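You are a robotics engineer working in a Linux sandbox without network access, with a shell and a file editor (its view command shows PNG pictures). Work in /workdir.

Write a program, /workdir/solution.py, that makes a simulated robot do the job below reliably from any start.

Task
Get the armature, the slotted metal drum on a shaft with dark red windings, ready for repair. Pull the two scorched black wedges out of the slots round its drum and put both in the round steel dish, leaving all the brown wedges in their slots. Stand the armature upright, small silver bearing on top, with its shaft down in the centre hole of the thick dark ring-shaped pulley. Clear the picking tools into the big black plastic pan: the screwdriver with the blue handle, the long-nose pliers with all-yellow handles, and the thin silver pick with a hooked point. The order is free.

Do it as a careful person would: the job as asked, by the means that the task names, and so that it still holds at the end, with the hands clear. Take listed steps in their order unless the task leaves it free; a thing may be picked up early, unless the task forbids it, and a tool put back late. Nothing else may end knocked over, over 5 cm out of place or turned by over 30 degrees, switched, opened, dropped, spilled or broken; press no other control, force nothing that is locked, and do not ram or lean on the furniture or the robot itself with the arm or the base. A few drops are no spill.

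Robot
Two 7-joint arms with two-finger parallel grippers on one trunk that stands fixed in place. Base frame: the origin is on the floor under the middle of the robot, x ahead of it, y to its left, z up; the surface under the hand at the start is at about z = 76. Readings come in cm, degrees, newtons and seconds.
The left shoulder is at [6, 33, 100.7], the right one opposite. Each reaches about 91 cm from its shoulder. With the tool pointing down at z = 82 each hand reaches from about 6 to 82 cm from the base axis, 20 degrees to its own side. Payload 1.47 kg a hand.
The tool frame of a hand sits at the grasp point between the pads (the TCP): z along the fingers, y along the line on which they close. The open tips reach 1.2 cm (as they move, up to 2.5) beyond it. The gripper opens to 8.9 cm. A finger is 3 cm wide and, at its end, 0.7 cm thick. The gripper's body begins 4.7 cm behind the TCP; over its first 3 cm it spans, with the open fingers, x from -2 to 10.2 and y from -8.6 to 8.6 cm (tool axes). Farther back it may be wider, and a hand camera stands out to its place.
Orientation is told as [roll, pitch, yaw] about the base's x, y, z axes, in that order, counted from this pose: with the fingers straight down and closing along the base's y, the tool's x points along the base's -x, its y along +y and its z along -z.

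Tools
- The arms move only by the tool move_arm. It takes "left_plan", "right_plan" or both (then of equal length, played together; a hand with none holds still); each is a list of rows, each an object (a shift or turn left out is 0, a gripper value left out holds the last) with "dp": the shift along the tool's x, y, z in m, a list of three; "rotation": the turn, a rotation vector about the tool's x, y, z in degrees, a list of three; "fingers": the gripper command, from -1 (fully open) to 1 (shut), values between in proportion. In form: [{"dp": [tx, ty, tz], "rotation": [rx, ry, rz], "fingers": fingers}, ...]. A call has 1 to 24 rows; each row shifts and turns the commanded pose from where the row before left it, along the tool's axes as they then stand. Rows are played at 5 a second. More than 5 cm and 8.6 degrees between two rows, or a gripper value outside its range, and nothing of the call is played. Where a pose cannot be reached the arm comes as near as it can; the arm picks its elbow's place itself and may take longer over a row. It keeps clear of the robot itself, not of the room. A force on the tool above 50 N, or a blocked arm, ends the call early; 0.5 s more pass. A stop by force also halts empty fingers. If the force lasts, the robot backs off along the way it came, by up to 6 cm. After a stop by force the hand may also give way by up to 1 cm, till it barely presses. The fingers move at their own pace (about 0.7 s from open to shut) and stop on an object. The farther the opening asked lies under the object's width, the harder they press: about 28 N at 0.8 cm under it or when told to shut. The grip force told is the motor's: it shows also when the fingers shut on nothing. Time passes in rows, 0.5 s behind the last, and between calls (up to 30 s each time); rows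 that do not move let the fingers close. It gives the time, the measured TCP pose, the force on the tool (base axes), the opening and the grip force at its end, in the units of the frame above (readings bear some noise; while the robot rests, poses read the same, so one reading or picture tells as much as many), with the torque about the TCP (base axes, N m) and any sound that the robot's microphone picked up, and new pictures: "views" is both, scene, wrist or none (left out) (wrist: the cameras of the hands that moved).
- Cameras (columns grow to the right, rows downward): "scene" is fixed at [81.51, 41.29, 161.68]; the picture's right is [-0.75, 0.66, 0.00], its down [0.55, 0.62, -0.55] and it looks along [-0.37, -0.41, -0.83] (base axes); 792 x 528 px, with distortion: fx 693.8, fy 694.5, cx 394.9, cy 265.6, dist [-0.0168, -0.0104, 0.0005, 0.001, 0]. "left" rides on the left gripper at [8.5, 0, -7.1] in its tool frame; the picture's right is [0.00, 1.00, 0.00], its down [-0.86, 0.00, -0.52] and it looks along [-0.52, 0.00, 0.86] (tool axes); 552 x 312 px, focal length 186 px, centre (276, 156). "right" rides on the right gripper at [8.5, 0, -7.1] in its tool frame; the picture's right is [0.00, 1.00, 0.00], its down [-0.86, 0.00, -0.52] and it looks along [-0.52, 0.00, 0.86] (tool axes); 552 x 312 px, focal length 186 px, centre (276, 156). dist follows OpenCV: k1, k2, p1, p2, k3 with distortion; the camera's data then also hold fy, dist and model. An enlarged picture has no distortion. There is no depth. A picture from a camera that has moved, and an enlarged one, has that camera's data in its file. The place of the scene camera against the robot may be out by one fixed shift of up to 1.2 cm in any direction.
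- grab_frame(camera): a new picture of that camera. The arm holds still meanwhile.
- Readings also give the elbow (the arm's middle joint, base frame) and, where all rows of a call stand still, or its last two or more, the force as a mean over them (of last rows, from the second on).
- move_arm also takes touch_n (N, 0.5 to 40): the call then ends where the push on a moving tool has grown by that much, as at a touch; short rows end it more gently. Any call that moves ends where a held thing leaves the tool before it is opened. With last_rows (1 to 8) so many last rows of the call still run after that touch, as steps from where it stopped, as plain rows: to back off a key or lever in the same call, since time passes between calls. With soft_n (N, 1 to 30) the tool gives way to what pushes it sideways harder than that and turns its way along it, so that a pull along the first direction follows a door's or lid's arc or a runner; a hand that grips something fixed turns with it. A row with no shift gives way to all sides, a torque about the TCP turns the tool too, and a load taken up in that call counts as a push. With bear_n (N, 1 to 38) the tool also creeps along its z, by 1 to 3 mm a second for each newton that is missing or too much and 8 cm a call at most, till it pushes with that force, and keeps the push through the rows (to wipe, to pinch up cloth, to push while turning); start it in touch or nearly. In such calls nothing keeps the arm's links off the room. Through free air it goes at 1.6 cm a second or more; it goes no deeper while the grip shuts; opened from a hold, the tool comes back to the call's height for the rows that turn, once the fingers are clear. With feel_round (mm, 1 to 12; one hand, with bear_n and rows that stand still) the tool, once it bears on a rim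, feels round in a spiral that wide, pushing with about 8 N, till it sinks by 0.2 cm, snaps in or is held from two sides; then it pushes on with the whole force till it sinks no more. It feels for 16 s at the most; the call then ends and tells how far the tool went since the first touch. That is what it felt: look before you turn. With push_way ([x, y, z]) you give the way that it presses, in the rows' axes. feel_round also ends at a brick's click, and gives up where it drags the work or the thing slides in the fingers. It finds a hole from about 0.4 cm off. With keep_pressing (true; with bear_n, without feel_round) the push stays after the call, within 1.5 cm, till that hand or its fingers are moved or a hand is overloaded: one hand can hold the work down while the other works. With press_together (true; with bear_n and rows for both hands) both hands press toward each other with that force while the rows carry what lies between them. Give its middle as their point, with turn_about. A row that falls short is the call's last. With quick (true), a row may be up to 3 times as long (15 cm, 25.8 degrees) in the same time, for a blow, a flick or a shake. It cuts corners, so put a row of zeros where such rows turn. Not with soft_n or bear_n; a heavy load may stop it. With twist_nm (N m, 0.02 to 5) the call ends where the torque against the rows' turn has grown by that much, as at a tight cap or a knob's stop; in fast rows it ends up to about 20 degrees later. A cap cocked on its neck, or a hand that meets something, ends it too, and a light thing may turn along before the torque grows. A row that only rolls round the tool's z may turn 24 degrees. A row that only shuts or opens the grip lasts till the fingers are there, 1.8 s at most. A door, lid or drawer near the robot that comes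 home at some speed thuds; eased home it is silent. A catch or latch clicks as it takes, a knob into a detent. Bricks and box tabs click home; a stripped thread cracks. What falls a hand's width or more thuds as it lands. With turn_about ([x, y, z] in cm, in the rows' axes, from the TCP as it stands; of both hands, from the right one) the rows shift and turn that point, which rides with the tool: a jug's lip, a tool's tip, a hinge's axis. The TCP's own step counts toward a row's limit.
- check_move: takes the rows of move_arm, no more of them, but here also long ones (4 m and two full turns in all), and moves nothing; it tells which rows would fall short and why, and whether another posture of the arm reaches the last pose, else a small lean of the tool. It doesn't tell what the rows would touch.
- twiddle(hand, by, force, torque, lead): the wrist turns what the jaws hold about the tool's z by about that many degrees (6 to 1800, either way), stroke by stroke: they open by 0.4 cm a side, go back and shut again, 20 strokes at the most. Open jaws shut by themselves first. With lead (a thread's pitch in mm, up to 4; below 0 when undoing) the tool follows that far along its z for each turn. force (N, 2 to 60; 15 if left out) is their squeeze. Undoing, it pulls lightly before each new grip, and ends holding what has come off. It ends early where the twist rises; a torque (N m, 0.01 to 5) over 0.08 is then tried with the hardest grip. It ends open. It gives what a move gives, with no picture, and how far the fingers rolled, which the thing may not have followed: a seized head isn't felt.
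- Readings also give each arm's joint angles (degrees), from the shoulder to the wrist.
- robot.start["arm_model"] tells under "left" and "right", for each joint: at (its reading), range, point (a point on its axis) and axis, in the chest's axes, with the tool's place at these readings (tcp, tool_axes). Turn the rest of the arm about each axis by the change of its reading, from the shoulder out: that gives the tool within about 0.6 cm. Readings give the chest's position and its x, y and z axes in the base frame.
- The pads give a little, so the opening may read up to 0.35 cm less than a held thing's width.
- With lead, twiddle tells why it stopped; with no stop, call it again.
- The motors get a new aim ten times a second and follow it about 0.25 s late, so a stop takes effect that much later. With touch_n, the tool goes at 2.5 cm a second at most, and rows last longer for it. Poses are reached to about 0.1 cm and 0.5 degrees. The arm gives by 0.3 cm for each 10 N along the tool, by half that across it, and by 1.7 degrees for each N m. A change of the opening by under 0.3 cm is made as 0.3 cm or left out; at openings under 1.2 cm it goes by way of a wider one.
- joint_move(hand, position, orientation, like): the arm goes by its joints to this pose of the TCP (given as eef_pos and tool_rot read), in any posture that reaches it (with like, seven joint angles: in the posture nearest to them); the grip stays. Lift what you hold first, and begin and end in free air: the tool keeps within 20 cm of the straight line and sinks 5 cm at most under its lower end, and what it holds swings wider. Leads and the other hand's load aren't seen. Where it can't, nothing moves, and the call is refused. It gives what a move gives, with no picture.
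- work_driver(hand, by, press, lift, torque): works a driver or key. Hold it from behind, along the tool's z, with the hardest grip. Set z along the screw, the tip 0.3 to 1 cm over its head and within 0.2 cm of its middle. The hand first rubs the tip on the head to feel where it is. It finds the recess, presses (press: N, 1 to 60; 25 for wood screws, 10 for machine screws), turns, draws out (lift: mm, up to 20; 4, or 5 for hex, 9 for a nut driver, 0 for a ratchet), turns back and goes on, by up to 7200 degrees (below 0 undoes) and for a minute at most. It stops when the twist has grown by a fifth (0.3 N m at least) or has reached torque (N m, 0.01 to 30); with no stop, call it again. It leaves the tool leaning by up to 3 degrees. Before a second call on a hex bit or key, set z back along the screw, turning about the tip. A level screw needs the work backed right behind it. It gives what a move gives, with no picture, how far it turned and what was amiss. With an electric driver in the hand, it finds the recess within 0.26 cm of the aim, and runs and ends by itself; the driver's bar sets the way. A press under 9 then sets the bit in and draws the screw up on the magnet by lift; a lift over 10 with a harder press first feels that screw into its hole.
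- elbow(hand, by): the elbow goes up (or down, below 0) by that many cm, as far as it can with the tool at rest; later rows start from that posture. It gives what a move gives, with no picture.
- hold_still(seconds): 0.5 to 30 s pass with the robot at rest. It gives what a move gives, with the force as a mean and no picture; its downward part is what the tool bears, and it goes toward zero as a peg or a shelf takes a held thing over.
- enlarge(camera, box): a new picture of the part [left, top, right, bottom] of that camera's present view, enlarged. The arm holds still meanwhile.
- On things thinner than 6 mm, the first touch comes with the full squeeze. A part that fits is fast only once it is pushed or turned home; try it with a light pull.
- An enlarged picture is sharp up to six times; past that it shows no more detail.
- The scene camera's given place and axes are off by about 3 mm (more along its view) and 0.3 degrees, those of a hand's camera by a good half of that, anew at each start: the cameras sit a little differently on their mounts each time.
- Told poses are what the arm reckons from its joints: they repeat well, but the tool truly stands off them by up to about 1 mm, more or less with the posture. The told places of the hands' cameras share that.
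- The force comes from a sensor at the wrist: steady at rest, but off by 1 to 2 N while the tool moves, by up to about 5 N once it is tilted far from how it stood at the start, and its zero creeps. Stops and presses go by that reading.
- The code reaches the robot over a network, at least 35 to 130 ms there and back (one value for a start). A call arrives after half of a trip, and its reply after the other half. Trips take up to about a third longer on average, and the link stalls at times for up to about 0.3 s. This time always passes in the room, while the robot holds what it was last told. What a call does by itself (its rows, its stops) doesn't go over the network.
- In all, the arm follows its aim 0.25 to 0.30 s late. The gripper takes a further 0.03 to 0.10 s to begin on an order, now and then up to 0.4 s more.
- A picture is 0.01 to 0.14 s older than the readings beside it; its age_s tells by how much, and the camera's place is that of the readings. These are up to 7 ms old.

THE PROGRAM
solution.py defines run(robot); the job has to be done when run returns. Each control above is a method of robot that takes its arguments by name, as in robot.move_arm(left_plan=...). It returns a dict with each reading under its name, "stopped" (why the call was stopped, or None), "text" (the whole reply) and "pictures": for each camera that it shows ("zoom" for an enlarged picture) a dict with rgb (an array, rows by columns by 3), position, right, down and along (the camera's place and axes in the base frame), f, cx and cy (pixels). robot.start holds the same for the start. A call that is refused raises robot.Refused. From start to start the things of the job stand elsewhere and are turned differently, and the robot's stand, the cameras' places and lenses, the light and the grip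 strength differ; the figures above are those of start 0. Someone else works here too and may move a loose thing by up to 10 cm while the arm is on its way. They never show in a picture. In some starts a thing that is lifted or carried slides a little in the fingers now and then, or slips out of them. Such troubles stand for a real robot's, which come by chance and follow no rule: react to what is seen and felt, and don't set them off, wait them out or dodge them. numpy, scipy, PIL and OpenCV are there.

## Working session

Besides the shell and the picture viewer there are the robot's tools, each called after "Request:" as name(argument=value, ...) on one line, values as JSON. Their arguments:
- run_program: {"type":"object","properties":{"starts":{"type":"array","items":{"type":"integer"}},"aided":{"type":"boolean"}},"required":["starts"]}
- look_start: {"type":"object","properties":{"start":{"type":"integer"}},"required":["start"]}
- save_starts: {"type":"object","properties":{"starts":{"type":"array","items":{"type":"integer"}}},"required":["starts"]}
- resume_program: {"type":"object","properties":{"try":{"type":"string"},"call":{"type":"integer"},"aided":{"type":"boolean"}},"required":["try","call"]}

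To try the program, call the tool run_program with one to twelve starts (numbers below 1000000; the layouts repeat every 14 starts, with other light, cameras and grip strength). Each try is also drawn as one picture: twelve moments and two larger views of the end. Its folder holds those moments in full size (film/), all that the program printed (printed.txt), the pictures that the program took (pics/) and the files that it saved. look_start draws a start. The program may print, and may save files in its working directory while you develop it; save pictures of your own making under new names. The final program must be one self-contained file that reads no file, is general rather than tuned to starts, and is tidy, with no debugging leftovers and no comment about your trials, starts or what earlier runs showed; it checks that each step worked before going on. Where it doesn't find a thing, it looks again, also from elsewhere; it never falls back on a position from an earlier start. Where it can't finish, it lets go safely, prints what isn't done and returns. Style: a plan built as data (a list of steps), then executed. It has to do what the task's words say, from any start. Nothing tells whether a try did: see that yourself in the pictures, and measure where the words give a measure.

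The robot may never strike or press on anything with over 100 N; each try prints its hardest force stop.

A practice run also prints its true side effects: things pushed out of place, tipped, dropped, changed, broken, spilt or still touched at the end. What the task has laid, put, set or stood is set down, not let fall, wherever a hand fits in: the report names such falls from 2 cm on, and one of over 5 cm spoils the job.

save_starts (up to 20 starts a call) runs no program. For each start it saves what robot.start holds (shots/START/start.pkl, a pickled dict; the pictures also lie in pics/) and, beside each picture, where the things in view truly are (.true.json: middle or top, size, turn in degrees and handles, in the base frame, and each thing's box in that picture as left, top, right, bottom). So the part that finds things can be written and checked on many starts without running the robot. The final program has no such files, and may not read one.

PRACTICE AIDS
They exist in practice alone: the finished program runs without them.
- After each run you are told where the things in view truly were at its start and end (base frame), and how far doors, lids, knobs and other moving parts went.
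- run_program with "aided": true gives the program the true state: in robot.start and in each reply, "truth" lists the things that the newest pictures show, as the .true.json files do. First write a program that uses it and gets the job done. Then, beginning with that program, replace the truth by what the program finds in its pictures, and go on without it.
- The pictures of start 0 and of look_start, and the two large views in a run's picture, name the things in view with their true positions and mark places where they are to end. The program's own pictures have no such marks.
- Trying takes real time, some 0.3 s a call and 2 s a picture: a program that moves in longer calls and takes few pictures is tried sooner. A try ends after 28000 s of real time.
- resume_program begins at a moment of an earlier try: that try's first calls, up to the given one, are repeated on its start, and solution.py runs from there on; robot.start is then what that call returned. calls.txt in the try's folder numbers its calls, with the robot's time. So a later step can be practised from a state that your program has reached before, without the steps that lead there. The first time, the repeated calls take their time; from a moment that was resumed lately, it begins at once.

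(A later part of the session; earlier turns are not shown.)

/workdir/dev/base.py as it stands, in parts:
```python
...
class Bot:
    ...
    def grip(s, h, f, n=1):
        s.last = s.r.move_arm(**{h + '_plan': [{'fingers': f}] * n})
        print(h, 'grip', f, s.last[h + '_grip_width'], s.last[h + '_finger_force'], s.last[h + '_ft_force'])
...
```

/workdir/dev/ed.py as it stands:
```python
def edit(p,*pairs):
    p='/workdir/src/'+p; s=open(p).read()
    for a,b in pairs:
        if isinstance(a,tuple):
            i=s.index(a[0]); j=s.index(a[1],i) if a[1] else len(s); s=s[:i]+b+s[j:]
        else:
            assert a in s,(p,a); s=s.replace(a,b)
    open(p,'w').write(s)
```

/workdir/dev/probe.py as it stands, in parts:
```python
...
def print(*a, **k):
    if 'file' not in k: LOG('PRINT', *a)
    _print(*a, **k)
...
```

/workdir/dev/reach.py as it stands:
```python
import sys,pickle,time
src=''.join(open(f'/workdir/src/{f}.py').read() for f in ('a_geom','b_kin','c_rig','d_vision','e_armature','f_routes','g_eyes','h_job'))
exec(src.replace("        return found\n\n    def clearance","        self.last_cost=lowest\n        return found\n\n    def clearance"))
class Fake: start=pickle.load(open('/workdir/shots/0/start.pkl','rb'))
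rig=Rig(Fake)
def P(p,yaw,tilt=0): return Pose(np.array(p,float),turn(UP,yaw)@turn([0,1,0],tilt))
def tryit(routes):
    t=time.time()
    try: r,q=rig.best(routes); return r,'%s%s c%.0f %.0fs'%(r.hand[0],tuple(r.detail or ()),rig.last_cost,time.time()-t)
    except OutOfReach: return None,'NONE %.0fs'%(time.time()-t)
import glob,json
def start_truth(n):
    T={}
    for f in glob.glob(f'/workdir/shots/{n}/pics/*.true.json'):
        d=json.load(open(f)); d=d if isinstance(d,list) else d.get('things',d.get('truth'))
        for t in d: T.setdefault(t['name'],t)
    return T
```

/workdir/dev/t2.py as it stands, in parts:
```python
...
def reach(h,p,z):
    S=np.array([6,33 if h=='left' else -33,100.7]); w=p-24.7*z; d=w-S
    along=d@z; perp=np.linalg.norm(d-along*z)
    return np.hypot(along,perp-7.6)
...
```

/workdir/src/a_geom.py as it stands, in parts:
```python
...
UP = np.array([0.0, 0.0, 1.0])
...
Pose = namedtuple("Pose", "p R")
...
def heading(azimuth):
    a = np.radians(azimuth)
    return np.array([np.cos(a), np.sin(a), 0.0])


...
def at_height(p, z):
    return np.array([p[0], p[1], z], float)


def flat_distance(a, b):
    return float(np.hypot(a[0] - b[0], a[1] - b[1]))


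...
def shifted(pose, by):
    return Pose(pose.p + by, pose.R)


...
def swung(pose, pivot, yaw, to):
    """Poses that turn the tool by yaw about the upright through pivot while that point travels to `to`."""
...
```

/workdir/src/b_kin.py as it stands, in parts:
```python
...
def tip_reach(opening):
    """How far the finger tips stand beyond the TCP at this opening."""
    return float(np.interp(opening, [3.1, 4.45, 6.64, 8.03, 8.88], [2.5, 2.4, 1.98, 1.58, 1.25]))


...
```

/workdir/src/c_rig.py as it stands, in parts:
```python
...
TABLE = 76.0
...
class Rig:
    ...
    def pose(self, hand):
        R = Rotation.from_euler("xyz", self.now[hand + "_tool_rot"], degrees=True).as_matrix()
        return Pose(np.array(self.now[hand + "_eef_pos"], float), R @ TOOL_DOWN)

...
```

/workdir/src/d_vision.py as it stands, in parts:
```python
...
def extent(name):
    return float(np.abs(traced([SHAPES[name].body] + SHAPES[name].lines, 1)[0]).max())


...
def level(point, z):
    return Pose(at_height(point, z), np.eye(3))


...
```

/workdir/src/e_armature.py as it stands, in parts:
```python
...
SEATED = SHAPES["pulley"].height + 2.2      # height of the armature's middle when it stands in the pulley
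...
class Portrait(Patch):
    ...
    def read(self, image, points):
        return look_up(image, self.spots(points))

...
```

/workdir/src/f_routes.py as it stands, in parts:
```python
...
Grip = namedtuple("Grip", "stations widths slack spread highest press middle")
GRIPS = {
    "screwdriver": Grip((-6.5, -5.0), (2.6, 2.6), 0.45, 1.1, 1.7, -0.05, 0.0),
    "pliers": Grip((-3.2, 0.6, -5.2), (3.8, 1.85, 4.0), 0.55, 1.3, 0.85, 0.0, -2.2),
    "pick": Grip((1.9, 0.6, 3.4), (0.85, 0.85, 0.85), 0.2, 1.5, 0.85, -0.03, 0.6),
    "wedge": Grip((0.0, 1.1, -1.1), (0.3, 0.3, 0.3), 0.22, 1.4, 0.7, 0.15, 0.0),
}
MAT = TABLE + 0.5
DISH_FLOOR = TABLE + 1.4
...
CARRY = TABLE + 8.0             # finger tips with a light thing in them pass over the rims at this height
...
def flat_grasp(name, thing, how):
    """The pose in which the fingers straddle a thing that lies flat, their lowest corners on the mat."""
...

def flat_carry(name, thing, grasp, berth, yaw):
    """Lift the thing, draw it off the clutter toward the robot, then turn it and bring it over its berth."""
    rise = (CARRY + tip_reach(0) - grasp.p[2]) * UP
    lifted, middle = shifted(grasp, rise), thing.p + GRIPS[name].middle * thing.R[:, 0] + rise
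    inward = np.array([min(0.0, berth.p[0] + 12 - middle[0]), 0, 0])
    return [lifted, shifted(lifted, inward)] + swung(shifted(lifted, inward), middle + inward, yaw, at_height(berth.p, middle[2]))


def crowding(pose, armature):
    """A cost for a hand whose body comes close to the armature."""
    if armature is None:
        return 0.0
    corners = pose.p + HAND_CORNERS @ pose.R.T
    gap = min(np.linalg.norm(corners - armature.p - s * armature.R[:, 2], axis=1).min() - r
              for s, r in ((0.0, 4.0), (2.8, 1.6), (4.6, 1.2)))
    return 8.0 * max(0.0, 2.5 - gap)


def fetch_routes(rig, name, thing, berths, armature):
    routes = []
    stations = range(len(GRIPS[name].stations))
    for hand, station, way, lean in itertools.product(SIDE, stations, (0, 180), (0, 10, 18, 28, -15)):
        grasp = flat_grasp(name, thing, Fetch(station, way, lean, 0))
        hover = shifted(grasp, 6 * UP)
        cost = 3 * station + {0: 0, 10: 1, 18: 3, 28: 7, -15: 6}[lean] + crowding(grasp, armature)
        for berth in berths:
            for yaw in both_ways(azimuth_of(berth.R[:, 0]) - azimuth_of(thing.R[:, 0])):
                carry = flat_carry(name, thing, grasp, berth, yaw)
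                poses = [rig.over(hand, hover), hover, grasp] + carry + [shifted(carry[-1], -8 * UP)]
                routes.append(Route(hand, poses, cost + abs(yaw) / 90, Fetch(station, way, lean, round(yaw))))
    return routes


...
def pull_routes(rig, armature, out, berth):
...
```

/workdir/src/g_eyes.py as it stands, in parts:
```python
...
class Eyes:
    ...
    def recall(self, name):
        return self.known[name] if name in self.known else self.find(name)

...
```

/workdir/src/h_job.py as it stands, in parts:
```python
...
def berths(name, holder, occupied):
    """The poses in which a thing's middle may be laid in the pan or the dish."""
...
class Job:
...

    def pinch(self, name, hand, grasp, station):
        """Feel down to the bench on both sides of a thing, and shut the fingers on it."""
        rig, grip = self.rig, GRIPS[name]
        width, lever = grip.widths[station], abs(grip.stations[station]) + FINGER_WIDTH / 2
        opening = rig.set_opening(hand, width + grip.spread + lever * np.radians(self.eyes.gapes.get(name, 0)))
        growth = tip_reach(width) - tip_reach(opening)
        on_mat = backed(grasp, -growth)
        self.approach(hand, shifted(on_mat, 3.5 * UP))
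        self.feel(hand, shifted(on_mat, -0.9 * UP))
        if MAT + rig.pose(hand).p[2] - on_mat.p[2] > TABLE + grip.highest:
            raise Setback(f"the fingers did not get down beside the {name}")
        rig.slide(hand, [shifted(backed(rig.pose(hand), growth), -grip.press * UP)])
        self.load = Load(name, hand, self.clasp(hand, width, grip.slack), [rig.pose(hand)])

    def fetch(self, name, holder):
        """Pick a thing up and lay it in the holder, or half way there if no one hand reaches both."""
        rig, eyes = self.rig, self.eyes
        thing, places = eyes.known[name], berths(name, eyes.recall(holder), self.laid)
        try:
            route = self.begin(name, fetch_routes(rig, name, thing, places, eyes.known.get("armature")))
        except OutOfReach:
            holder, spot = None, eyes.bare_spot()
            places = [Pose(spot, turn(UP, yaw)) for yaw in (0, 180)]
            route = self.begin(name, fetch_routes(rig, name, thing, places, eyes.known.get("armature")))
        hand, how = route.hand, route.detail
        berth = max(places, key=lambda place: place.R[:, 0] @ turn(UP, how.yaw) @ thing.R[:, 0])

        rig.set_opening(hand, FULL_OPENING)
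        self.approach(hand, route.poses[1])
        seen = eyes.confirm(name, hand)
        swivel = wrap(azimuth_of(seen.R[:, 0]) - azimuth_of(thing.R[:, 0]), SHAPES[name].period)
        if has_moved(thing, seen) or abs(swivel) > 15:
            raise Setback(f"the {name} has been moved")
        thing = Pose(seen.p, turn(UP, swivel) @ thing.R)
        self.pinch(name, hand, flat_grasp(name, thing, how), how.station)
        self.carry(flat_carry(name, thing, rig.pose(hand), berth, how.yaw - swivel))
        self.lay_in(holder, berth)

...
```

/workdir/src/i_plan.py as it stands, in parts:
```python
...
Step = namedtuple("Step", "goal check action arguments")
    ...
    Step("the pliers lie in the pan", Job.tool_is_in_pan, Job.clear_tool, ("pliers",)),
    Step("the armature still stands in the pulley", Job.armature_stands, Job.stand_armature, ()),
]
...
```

```bash
cd /workdir; python3 - <<'E'
import sys; sys.path.insert(0,'dev')
from ed import edit
edit('f_routes.py',
('Grip((-3.2, 0.6, -5.2), (3.8, 1.85, 4.0), 0.55, 1.3,','Grip((-3.2, 1.0, -5.4), (3.95, 1.9, 4.3), 0.6, 1.15,'),
('0.7, 0.15, 0.0)','0.7, 0.25, 0.0)'),
(('def flat_carry','def crowding'),'''def turning_point(start, goal, dish):
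    """A point between start and the robot from which the way to goal passes wide of the dish, if it can."""
    def room(point):
        return min(13, round(min(flat_distance(point + f * (goal - point), dish.p) for f in np.linspace(0, 1, 9))))

    return max((np.array([min(start[0], goal[0] + ahead), *start[1:]]) for ahead in (12, 16, 20, 24)), key=room)


def flat_carry(name, thing, grasp, berth, yaw, dish):
    """Lift the thing, draw it off the clutter toward the robot, then turn it and bring it over its berth."""
    rise = (CARRY + tip_reach(0) - grasp.p[2]) * UP
    lifted, middle = shifted(grasp, rise), thing.p + GRIPS[name].middle * thing.R[:, 0] + rise
    corner = turning_point(middle, berth.p, dish)
    drawn = shifted(lifted, corner - middle)
    return [lifted, drawn] + swung(drawn, corner, yaw, at_height(berth.p, middle[2]))


'''),
('def fetch_routes(rig, name, thing, berths, armature):','def fetch_routes(rig, name, thing, berths, dish, armature):'),
('carry = flat_carry(name, thing, grasp, berth, yaw)','carry = flat_carry(name, thing, grasp, berth, yaw, dish)'))
edit('h_job.py',
('''        if MAT + rig.pose(hand).p[2] - on_mat.p[2] > TABLE + grip.highest:''',
'''        floor = DISH_FLOOR if flat_distance(grasp.p, self.eyes.recall("dish").p) < extent("dish") - 1 else TABLE
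        if MAT + rig.pose(hand).p[2] - on_mat.p[2] > floor + grip.highest:'''),
('''        thing, places = eyes.known[name], berths(name, eyes.recall(holder), self.laid)
''','''        thing, places = eyes.known[name], berths(name, eyes.recall(holder), self.laid)
        dish, armature = eyes.recall("dish"), eyes.known.get("armature")
'''),
('places, eyes.known.get("armature"))','places, dish, armature)'),
('how.yaw - swivel))','how.yaw - swivel, dish))'),
('''    def pinch(self, name, hand, grasp, station):''','''    def pinch(self, name, hand, grasp, station, floor):'''),
('''        floor = DISH_FLOOR if flat_distance(grasp.p, self.eyes.recall("dish").p) < extent("dish") - 1 else TABLE
''',''),
('''        self.pinch(name, hand, flat_grasp(name, thing, how), how.station)
''','''        grasp = flat_grasp(name, thing, how)
        floor = DISH_FLOOR if flat_distance(grasp.p, dish.p) < extent("dish") - 1 else TABLE
        self.pinch(name, hand, grasp, how.station, floor)
'''))
edit('i_plan.py',
('''    Step("the armature still stands''','''    Step("both scorched wedges still lie in the dish", Job.dish_holds, Job.clear_wedge, (2,)),
    Step("the armature still stands'''))
E
cat > /tmp/feas.py <<'E'
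exec(open('/workdir/dev/reach.py').read())
NAMES = dict(pliers='long nose pliers', pick='hook pick', screwdriver='screwdriver')
for n in map(int,sys.argv[1:]):
    T=start_truth(n); a=np.array(T['armature']['centre']); off=a-[62.7,5.2,80.2]
    dish=P(T['steel parts dish']['centre'],0); pan=P(T['drain pan']['centre'],T['drain pan']['yaw'])
    pul=P(off+[75.2,8.1,80.1],0); arm=level(pul.p,SEATED); out=[]
    for name,p,yaw in (('pick',[59.7,11.9,76.9],-32),('screwdriver',[67,-15.1,77.8],17),('pliers',[69.5,-19.1,77],14)):
        t=P(off+p,yaw); t=Pose(t.p+t.R@dict(pick=[-.35,-.33,0],screwdriver=[0,0,0],pliers=[2.23,.68,0])[name],t.R)
        r,s=tryit(fetch_routes(rig,name,t,berths(name,pan,0),dish,arm)); out.append(s+(' x%.0f'%r.poses[4].p[0] if r else ''))
    for k,az in enumerate((-115,-169)):
        out.append(tryit(pull_routes(rig,arm,heading(az),berths('wedge',dish,k)[0].p))[1])
    print(n,dish.p[:2],pan.p[:2],' | '.join(out),flush=True)
E
(python3 /tmp/feas.py 0 1 2 3 4 5 6 > /tmp/f1.txt & python3 /tmp/feas.py 7 8 9 10 11 12 13 > /tmp/f2.txt; wait); cat /tmp/f1.txt /tmp/f2.txt | sed 's/ [0-9]*s//g; s/, /,/g'
```

```text
0 [ 32.8 -11.6] [28.6 16.3] r(0,0,10,36) c3 x41 | r(0,0,0,-13) c1 x46 | r(0,0,0,-10) c1 x54 | r(45,0) c8 | r(45,0) c3
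1 [ 31.1 -40.3] [30.7 -9.6] r(0,180,0,30) c1 x44 | r(0,0,0,161) c8 x37 | r(1,0,0,-16) c5 x47 | r(54,-9) c18 | r(54,0) c10
2 [ 35.9 -14. ] [31.1 25.3] r(0,0,10,84) c3 x41 | r(0,0,0,35) c1 x48 | r(0,0,0,38) c1 x54 | r(45,0) c5 | r(45,0) c2
3 [ 34.4 -23.5] [33.3 24.6] r(0,180,0,-57) c1 x42 | r(0,0,0,74) c2 x42 | r(0,0,0,77) c2 x47 | r(54,-9) c17 | r(45,0) c6
4 [39.5 -8.4] [28.7 25.3] r(0,180,0,-61) c3 x37 | r(0,0,0,70) c2 x45 | r(0,0,0,73) c2 x55 | r(45,0) c0 | r(45,0) c1
5 [ 45.3 -31.9] [34.1 -4.2] l(0,0,10,-43) c2 x43 | r(0,0,0,-92) c2 x39 | r(0,0,0,-89) c2 x48 | r(45,0) c0 | r(45,0) c1
6 [ 36.8 -12. ] [33.5 12.3] r(0,0,10,-48) c3 x42 | r(0,0,0,83) c2 x50 | r(0,0,0,86) c2 x55 | r(45,0) c1 | r(45,0) c1
7 [ 38.5 -24.5] [30.8 20.9] r(0,180,0,49) c1 x43 | r(0,0,0,0) c1 x44 | r(0,0,0,3) c1 x52 | r(45,0) c8 | r(45,0) c3
8 [ 33.1 -14.8] [27.7 17.6] r(0,0,10,-52) c3 x36 | r(0,0,0,79) c2 x44 | r(0,0,0,82) c2 x50 | r(45,0) c12 | r(54,0) c5
9 [ 38.9 -19.1] [29.  33.1] r(0,0,18,101) c7 x38 | r(0,0,0,52) c2 x46 | r(0,0,10,55) c4 x51 | r(45,0) c4 | r(45,0) c2
10 [ 43.1 -28.2] [36.2 40.8] l(0,180,18,-18) c14 x46 | l(0,0,18,113) c8 x41 | NONE | r(45,0) c1 | r(45,0) c1
11 [ 40.1 -37. ] [35.  -7.5] l(0,0,10,-28) c2 x44 | r(0,0,0,-77) c2 x40 | r(0,0,0,-74) c2 x50 | r(45,0) c4 | r(45,0) c6
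12 [ 32.1 -38.9] [33.7  6.3] r(0,180,0,-40) c1 x43 | r(0,0,0,-89) c3 x38 | r(0,0,0,-86) c2 x48 | r(54,-9) c18 | r(54,0) c10
13 [ 42.2 -38. ] [33.1 28.7] r(0,180,0,-43) c3 x42 | r(0,0,0,88) c2 x38 | r(0,0,10,91) c3 x46 | r(45,0) c1 | r(45,0) c2
```

```bash
cd /workdir && ls -la . src dev | head -80 && cat build.sh && wc -l src/*.py
```

```text
.:
total 140
drwxr-xr-x  8 agent agent  4096 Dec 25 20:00 .
drwxr-xr-x 22 root  root   4096 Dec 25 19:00 ..
-rw-r--r--  1 agent agent    23 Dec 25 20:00 .gitignore
-rwxr-xr-x  1 agent agent   275 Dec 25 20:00 build.sh
drwxr-xr-x  2 agent agent  4096 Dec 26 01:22 dev
drwxr-xr-x  2 agent agent  4096 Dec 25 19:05 pics
drwxr-xr-x 51 agent agent  4096 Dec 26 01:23 runs
drwxr-xr-x 22 agent agent  4096 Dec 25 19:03 shots
-rw-r--r--  1 agent agent 95402 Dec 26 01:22 solution.py
drwxr-xr-x  2 agent agent  4096 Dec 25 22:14 src
drwxr-xr-x  3 agent agent  4096 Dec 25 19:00 start0

dev:
total 124
drwxr-xr-x 2 agent agent  4096 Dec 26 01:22 .
drwxr-xr-x 8 agent agent  4096 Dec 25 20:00 ..
-rw-r--r-- 1 agent agent  4147 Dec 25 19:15 base.py
-rw-r--r-- 1 agent agent   224 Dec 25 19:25 dbg.py
-rw-r--r-- 1 agent agent  1015 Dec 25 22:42 drop_arm.py
-rw-r--r-- 1 agent agent  1035 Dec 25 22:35 drops.py
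-rw-r--r-- 1 agent agent  1035 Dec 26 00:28 drops2.py
-rw-r--r-- 1 agent agent   289 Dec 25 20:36 ed.py
-rw-r--r-- 1 agent agent  2173 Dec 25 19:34 eyes_truth.py
-rw-r--r-- 1 agent agent  1426 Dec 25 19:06 kin.py
-rwxr-xr-x 1 agent agent   187 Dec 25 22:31 lg.sh
-rw-r--r-- 1 agent agent   934 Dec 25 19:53 load.py
-rw-r--r-- 1 agent agent   631 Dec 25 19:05 mont.py
-rw-r--r-- 1 agent agent 11075 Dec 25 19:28 old_job.py
-rw-r--r-- 1 agent agent  5383 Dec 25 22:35 probe.py
-rw-r--r-- 1 agent agent   950 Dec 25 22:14 reach.py
-rw-r--r-- 1 agent agent  1334 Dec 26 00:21 refuse.py
-rw-r--r-- 1 agent agent   518 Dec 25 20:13 show.py
-rw-r--r-- 1 agent agent  1756 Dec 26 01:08 stress.py
-rw-r--r-- 1 agent agent  1841 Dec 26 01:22 stress_w.py
-rw-r--r-- 1 agent agent  1040 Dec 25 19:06 t1.py
-rw-r--r-- 1 agent agent   799 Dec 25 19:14 t2.py
-rw-r--r-- 1 agent agent   782 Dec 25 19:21 t3.py
-rw-r--r-- 1 agent agent  1111 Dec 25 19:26 t4.py
-rw-r--r-- 1 agent agent   990 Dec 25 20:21 weval.py
-rw-r--r-- 1 agent agent  1056 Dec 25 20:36 wset.py
-rw-r--r-- 1 agent agent   515 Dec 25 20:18 wv.py

src:
total 112
drwxr-xr-x 2 agent agent  4096 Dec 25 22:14 .
drwxr-xr-x 8 agent agent  4096 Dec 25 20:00 ..
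-rw-r--r-- 1 agent agent  3609 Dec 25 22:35 a_geom.py
-rw-r--r-- 1 agent agent  6108 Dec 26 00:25 b_kin.py
-rw-r--r-- 1 agent agent  7791 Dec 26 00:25 c_rig.py
-rw-r--r-- 1 agent agent 16666 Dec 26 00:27 d_vision.py
-rw-r--r-- 1 agent agent  9892 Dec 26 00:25 e_armature.py
-rw-r--r-- 1 agent agent 13015 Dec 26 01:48 f_routes.py
-rw-r--r-- 1 agent agent 13845 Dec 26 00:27 g_eyes.py
-rw-r--r-- 1 agent agent 16087 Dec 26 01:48 h_job.py
-rw-r--r-- 1 agent agent  1843 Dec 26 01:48 i_plan.py
#!/bin/sh
# ./build.sh        -> final program;  ./build.sh dev [extra.py] -> with the probe
cd /workdir; cat src/[a-z]_*.py > solution.py
[ "$1" = dev ] && cat dev/probe.py $2 >> solution.py
python3 -c "import ast;ast.parse(open('solution.py').read())" && wc -l solution.py
  127 src/a_geom.py
  121 src/b_kin.py
  168 src/c_rig.py
  312 src/d_vision.py
  171 src/e_armature.py
  241 src/f_routes.py
  267 src/g_eyes.py
  327 src/h_job.py
   45 src/i_plan.py
 1779 total
```

```bash
cd /workdir && cat src/a_geom.py src/b_kin.py src/c_rig.py
```

```text
import itertools
from collections import Counter, namedtuple
from contextlib import suppress

import cv2
import numpy as np
from scipy.spatial.transform import Rotation

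# Lengths are in cm, angles in degrees unless a name says otherwise, forces in N.

UP = np.array([0.0, 0.0, 1.0])
SIDE = {"left": 1.0, "right": -1.0}
OTHER = {"left": "right", "right": "left"}

Pose = namedtuple("Pose", "p R")


class Setback(Exception):
    """A step did not go as meant; it may be tried again."""


class OutOfReach(Setback):
    """Neither arm has a way to make the move."""


class Lost(Setback):
    """A thing is not to be found."""


# --------------------------------------------------------------------------- geometry

def unit(v):
    v = np.asarray(v, float)
    return v / np.linalg.norm(v, axis=-1, keepdims=True)


def heading(azimuth):
    a = np.radians(azimuth)
    return np.array([np.cos(a), np.sin(a), 0.0])


def azimuth_of(v):
    return np.degrees(np.arctan2(v[1], v[0]))


def wrap(angle, period=360.0):
    return (angle + period / 2) % period - period / 2


def at_height(p, z):
    return np.array([p[0], p[1], z], float)


def flat_distance(a, b):
    return float(np.hypot(a[0] - b[0], a[1] - b[1]))


def turn(axis, angle):
    return cv2.Rodrigues(unit(axis) * np.radians(angle))[0]


def turn_between(Ra, Rb):
    """Rotation vector, in degrees about the axes of Ra, that leads from Ra to Rb."""
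    return np.degrees(Rotation.from_matrix(Ra.T @ Rb).as_rotvec())


def distance(a, b):
    """How far apart two poses are, with ten degrees counting as a centimetre."""
    return np.linalg.norm(a.p - b.p) + np.linalg.norm(turn_between(a.R, b.R)) / 10


def frame(z, x):
    """Axes whose third is z and whose first lies as near to x as it can."""
    z = unit(z)
    x = unit(x - z * np.dot(x, z))
    return np.column_stack([x, np.cross(z, x), z])


def leaning(azimuth, tilt):
    """Tool axes: fingers down, tipped by tilt toward azimuth, with the camera on that side."""
    t = np.radians(tilt)
    return frame(heading(azimuth) * np.sin(t) - UP * np.cos(t), heading(azimuth) * np.cos(t) + UP * np.sin(t))


def rolled(R):
    """The same grasp with the camera on the other side."""
    return R * [-1.0, -1.0, 1.0]


def shifted(pose, by):
    return Pose(pose.p + by, pose.R)


def raised(pose, z):
    return Pose(at_height(pose.p, max(z, pose.p[2])), pose.R)


def backed(pose, distance):
    return shifted(pose, -distance * pose.R[:, 2])


def subdivide(start, poses, step, swing):
    """The way from start through poses, cut into pieces of at most step cm and swing degrees."""
    pieces = []
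    for goal in poses:
        spin = turn_between(start.R, goal.R)
        n = int(np.ceil(max(np.linalg.norm(goal.p - start.p) / step, np.linalg.norm(spin) / swing, 1e-6)))
        for f in np.arange(1, n + 1) / n:
            pieces.append(Pose(start.p + f * (goal.p - start.p), start.R @ cv2.Rodrigues(np.radians(f * spin))[0]))
        start = goal
    return pieces


def swung(pose, pivot, yaw, to):
    """Poses that turn the tool by yaw about the upright through pivot while that point travels to `to`."""
    n = int(np.ceil(abs(yaw) / 30 + 1e-6))
    poses = []
    for f in np.arange(1, n + 1) / n:
        Q = turn(UP, f * yaw)
        poses.append(Pose(pivot + f * (to - pivot) + Q @ (pose.p - pivot), Q @ pose.R))
    return poses


def both_ways(yaw):
    """The turns to the left and to the right that come to this yaw, without the needlessly long."""
    return [y for y in (wrap(yaw), wrap(yaw) - 360 * np.sign(wrap(yaw))) if abs(y) < 290][:1 + (wrap(yaw) != 0)]


# --------------------------------------------------------------------------- kinematics

TOOL_DOWN = np.diag([-1.0, 1.0, -1.0])
CAMERA_IN_TOOL = np.array([8.5, 0.0, -7.1])
CAMERA_LEAN = 31.2
FULL_OPENING = 8.88
ARM_SPAN = 64.3
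UNREACHABLE = 1000.0


def tip_reach(opening):
    """How far the finger tips stand beyond the TCP at this opening."""
    return float(np.interp(opening, [3.1, 4.45, 6.64, 8.03, 8.88], [2.5, 2.4, 1.98, 1.58, 1.25]))


class Arm:
    """Kinematics of one arm. Postures are rows of seven joint angles in radians, many at a time."""

    def __init__(self, start, hand):
        model = start["arm_model"][hand]
        chest, origin = np.array(start["chest axes"]).T, np.array(start["chest position"])
        self.side = SIDE[hand]
        self.zero = np.radians(model["at"])
        self.low, self.high = np.radians(model["range"]).T
        self.points = np.array(model["point"]) @ chest.T + origin
        self.axes = unit(model["axis"]) @ chest.T
        self.skew = np.array([np.cross(np.eye(3), axis) for axis in self.axes])
        self.tcp = chest @ model["tcp"] + origin
        self.tool = Rotation.from_matrix(chest @ np.array(model["tool_axes"]).T).as_matrix()
        self.shoulder = self.points[0]

    def forward(self, q):
        """TCP, tool axes, joint points and joint axes."""
        R, t = np.tile(np.eye(3), (len(q), 1, 1)), np.zeros((len(q), 3))
        points, axes = np.empty((len(q), 7, 3)), np.empty((len(q), 7, 3))
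        for i, K in enumerate(self.skew):
            points[:, i], axes[:, i] = R @ self.points[i] + t, R @ self.axes[i]
            d = (q[:, i] - self.zero[i])[:, None, None]
            R = R @ (np.eye(3) + np.sin(d) * K + (1 - np.cos(d)) * (K @ K))
            t = points[:, i] - R @ self.points[i]
        return R @ self.tcp + t, R @ self.tool, points, axes

    def solve(self, q, pose, rounds):
        """Move the postures toward the pose by the least joint motion; also gives what is left to go."""
        for k in range(rounds + 1):
            tcp, R, points, axes = self.forward(q)
            spin = Rotation.from_matrix(pose.R @ R.transpose(0, 2, 1)).as_rotvec()
            error = np.hstack([pose.p - tcp, 20 * spin])
            miss = np.linalg.norm(error, axis=1)
            if k == rounds:
                return q, miss, points
            Jt = np.concatenate([np.cross(axes, tcp[:, None] - points), 20 * axes], axis=2)
            damped = Jt.transpose(0, 2, 1) @ Jt + (1 + miss)[:, None, None] * np.eye(6)
            dq = (Jt @ np.linalg.solve(damped, error[..., None]))[..., 0]
            dq *= 0.4 / np.maximum(np.abs(dq).max(axis=1, keepdims=True), 0.4)
            q = np.clip(q + dq, self.low, self.high)

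    def strain(self, q, points):
        """How awkward postures are: joints near their stops, a stretched or folded arm, a low or inward elbow."""
        degrees = np.degrees(q)
        room = np.degrees(np.minimum(q - self.low, self.high - q))
        elbow = points[:, 3]
        return ((np.maximum(0, 18 - room) ** 2).sum(axis=1) / 12
                + np.maximum(0, 55 - degrees[:, 3]) ** 2 / 25
                + np.maximum(0, degrees[:, 3] - 148) ** 2 / 10
                + np.maximum(0, 108 - elbow[:, 2]) ** 2 / 5
                + np.maximum(0, 14 - self.side * elbow[:, 1]) ** 2 / 5
                + np.maximum(0, np.abs(degrees[:, 2]) - 35) / 12)

    def follow(self, q, poses, limit):
        """The worst strain that postures at poses[0] come to on straight ways through the other poses."""
        cost = np.zeros(len(q))
        for pose in [poses[0]] + subdivide(poses[0], poses[1:], 3.0, 7.0):
            after, miss, points = self.solve(q, pose, 2)
            whirl = np.maximum(0, np.degrees(np.abs(after - q).max(axis=1)) - 14)
            cost = np.maximum(cost, self.strain(after, points) + whirl + UNREACHABLE * (miss > 0.5))
            q = after
            if cost.min() >= limit:
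                break
        return cost

    def postures(self, pose):
        """A spread of elbow-up postures that reach the pose."""
        bearing = -self.side * azimuth_of(pose.p - self.shoulder)
        wrists = [(0, 50), (80, 50), (-80, 50), (0, -30), (100, -40), (-100, -40)]
        seeds = [[bearing - 0.7 * swivel, 25, swivel, 100, roll, bend, spin]
                 for swivel in (-65, -30, 0, 35) for roll, bend in wrists for spin in (-120, 0, 120)]
        q, miss, points = self.solve(np.radians(seeds), pose, 30)
        q = q[(miss < 0.2) & (self.strain(q, points) < 40)]
        return q[np.unique(np.round(q / 0.35), axis=0, return_index=True)[1]]

    def overreach(self, poses):
        """By how much the wrist would have to go beyond the stretched arm."""
        flange_to_tcp = np.linalg.norm(np.dot(self.tcp - self.points[5], self.tool[:, 2]))
        offset = np.linalg.norm(np.cross(self.tcp - self.points[5], self.tool[:, 2]))
        worst = 0.0
        for p, R in poses:
            x, y, z = (p - flange_to_tcp * R[:, 2] - self.shoulder) @ R
            worst = max(worst, np.hypot(z, np.hypot(x, y) - offset))
        return worst - ARM_SPAN

    def drawn_in(self, pose, margin=3.0):
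        """The pose, moved toward the shoulder as far as it takes to bring it well within reach."""
        inward = unit((self.shoulder - pose.p) * [1, 1, 0])
        for _ in range(25):
            if self.overreach([pose]) < -margin:
                break
            pose = shifted(pose, inward)
        return pose

    def balls(self, q):
        """Centres (postures, n, 3) and radii of balls that enclose the arm and its hand."""
        tcp, R, points, _ = self.forward(q)
        elbow, wrist = points[:, 3], points[:, 5]
        links = [elbow + f * (self.shoulder - elbow) for f in (0.5, 0.25)]
        links += [elbow + f * (wrist - elbow) for f in (0, 0.25, 0.5, 0.75, 1)]
        hand = [(0, 0, -27), (0, 0, -18), (0, 0, -10), (8.5, 0, -7), (0, 5, -4), (0, -5, -4), (0, 0, 0)]
        centres = np.stack(links + [tcp + R @ offset for offset in hand], axis=1)
        return centres, np.array([7.0] * 7 + [6.5, 6.5, 7.0, 3.5, 4.0, 4.0, 3.0])


# --------------------------------------------------------------------------- moving the robot

TABLE = 76.0
CLUTTER_TOP = TABLE + 14.0      # nothing within reach on the bench stands taller
CRUISE = TABLE + 23.0           # TCP height at which a hand may swing about freely

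HARDEST_ROUTE = 45.0

Route = namedtuple("Route", "hand poses cost detail", defaults=(0.0, None))


class Rig:
    """The robot, with its latest readings and with moves in the base frame."""

    def __init__(self, robot):
        self.robot = robot
        self.now = robot.start
        self.arms = {hand: Arm(robot.start, hand) for hand in SIDE}
        self.homes = {hand: self.posture(hand)[0] for hand in SIDE}
        self.refused = {hand: [] for hand in SIDE}      # poses to which no way was found

    def pose(self, hand):
        R = Rotation.from_euler("xyz", self.now[hand + "_tool_rot"], degrees=True).as_matrix()
        return Pose(np.array(self.now[hand + "_eef_pos"], float), R @ TOOL_DOWN)

    def posture(self, hand):
        return np.radians([self.now[hand + "_joint angles"]])

    def opening(self, hand):
        return self.now[hand + "_grip_width"]

    def force(self, hand):
        return np.array(self.now[hand + "_ft_force"], float)

    def call(self, control, **arguments):
        try:
            return getattr(self.robot, control)(**arguments)
        except self.robot.Refused as refusal:
            raise Setback(f"{control} was refused: {refusal}") from None

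    def play(self, hand, rows, **options):
        self.now = self.call("move_arm", **{hand + "_plan": rows}, **options)
        return self.now["stopped"]

    def slide(self, hand, poses, step=4.0, swing=8.0, **options):
        """Go straight from pose to pose; gives the reason if the way was cut short."""
        here, rows = self.pose(hand), []
        for pose in subdivide(here, poses, step, swing):
            rows.append({"dp": ((pose.p - here.p) @ here.R / 100).tolist(),
                         "rotation": turn_between(here.R, pose.R).tolist()})
            here = pose
        for first in range(0, len(rows), 24):
            stopped = self.play(hand, rows[first:first + 24], **options)
            if stopped:
                return stopped
        return None

    def is_gripping(self, hand):
        return self.now[hand + "_finger_force"] > 5

    def is_at(self, hand, pose, within=0.6, turned=3.0):
        here = self.pose(hand)
        return np.linalg.norm(here.p - pose.p) < within and np.linalg.norm(turn_between(here.R, pose.R)) < turned

    def move(self, hand, poses, **options):
        """Like slide, but the last pose has to be reached."""
        stopped = self.slide(hand, poses, **options)
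        if not stopped and not self.is_at(hand, poses[-1]):
            stopped = self.slide(hand, poses[-1:], **options)
        if stopped or not self.is_at(hand, poses[-1]):
            raise Setback(f"the {hand} hand did not arrive: {stopped or 'out of reach'}")

    def set_opening(self, hand, opening, **options):
        row = {"fingers": float(np.clip(1 - 2 * opening / FULL_OPENING, -1, 1))}
        if abs(self.opening(hand) - opening) > 0.1:
            self.play(hand, [row, row], **options)
        return self.opening(hand)

    def rest(self, hand):
        """The steady force on a hand."""
        self.now = self.call("hold_still", seconds=0.5)
        return self.force(hand)

    def best(self, routes):
        """The easiest of the routes, and the posture to begin it in."""
        def weighed(route):
            refusals = sum(distance(pose, route.poses[0]) < 6 for pose in self.refused[route.hand])
            return route._replace(cost=route.cost + min(15, 8 * refusals))

        found, lowest, postures = None, HARDEST_ROUTE, {}
        for route in sorted(map(weighed, routes), key=lambda route: route.cost):
            arm, first = self.arms[route.hand], route.poses[0]
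            if route.cost >= lowest - 1 or arm.overreach(route.poses) > 0:
                continue
            key = (route.hand, first.p.tobytes(), first.R.tobytes())
            q = postures[key] = postures[key] if key in postures else arm.postures(first)
            if len(q):
                change = np.abs(q - self.posture(route.hand)).max(axis=1)
                cost = route.cost + 0.3 * change + arm.follow(q, route.poses, lowest - route.cost)
                if cost.min() < lowest:
                    found, lowest = (route, q[cost.argmin()]), cost.min()
        if found is None:
            raise OutOfReach("no way within reach")
        return found

    def clearance(self, hand, q):
        """The least room that postures leave to the clutter and to the other arm."""
        centres, radii = self.arms[hand].balls(q)
        others, other_radii = self.arms[OTHER[hand]].balls(self.posture(OTHER[hand]))
        gaps = np.linalg.norm(centres[:, :, None] - others[0], axis=3) - radii[:, None] - other_radii
        return min(gaps.min(), (centres[..., 2] - radii).min() - CLUTTER_TOP)

    def swing_to(self, hand, q):
        """Go by the joints to a posture, through another one if the direct way is not clear; gives whether it did."""
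        arm, fractions = self.arms[hand], np.linspace(0, 1, 16)[:, None]
        halfway = [(self.posture(hand)[0] + q) / 2 - np.radians([0, lift, 0, 0, 0, 0, 0]) for lift in (15, 35)]
        for way in [[q], [halfway[0], q], [halfway[1], q], [self.homes[hand], q]]:
            start = self.posture(hand)[0]
            legs = [a + fractions * (b - a) for a, b in zip([start] + way, way)]
            if self.clearance(hand, np.vstack(legs)) < min(0.0, self.clearance(hand, np.array([start, q])) - 0.5):
                continue
            with suppress(Setback):
                for goal in way:
                    tcp, R = (value[0] for value in arm.forward(goal[None])[:2])
                    angles = Rotation.from_matrix(R @ TOOL_DOWN).as_euler("xyz", degrees=True)
                    self.now = self.call("joint_move", hand=hand, position=tcp.tolist(),
                                         orientation=angles.tolist(), like=np.degrees(goal).tolist())
                return True
        return False

    def over(self, hand, pose):
        """A pose at cruising height from which the hand can come down to this one."""
        return self.arms[hand].drawn_in(raised(pose, CRUISE))

    def rise(self, hand):
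        here = self.pose(hand)
        if here.p[2] < CRUISE - 1:
            self.slide(hand, [self.over(hand, here)])

    def begin(self, routes, prepare=None):
        """Choose among the routes and bring its empty hand to the first pose, in a posture fit for the rest."""
        for _ in range(4):
            route, q = self.best(routes)
            hand = route.hand
            if prepare:
                prepare(route)
            self.rise(hand)
            if self.swing_to(hand, q):
                self.move(hand, route.poses[:1])
                return route
            self.refused[hand].append(route.poses[0])
            self.slide(hand, [Pose(self.arms[hand].forward(self.homes[hand][None])[0][0], self.pose(hand).R)])
        raise Setback(f"no clear way for the {hand} arm")

    def make_room(self, route):
        """Park the other hand, unless it is well away from the route."""
        other = OTHER[route.hand]
        y = [pose.p[1] for pose in route.poses + [self.pose(route.hand)]]
        if min(SIDE[other] * (self.pose(other).p[1] - np.array(y))) < 45:
            self.park(other)

    def park(self, hand):
        """Take an empty hand out of the way, to its own side."""
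        pose = Pose(np.array([22.0, 62.0 * SIDE[hand], CRUISE + 8]), leaning(60 * SIDE[hand], 0))
        if not self.is_at(hand, pose):
            self.begin([Route(hand, [pose])])
```

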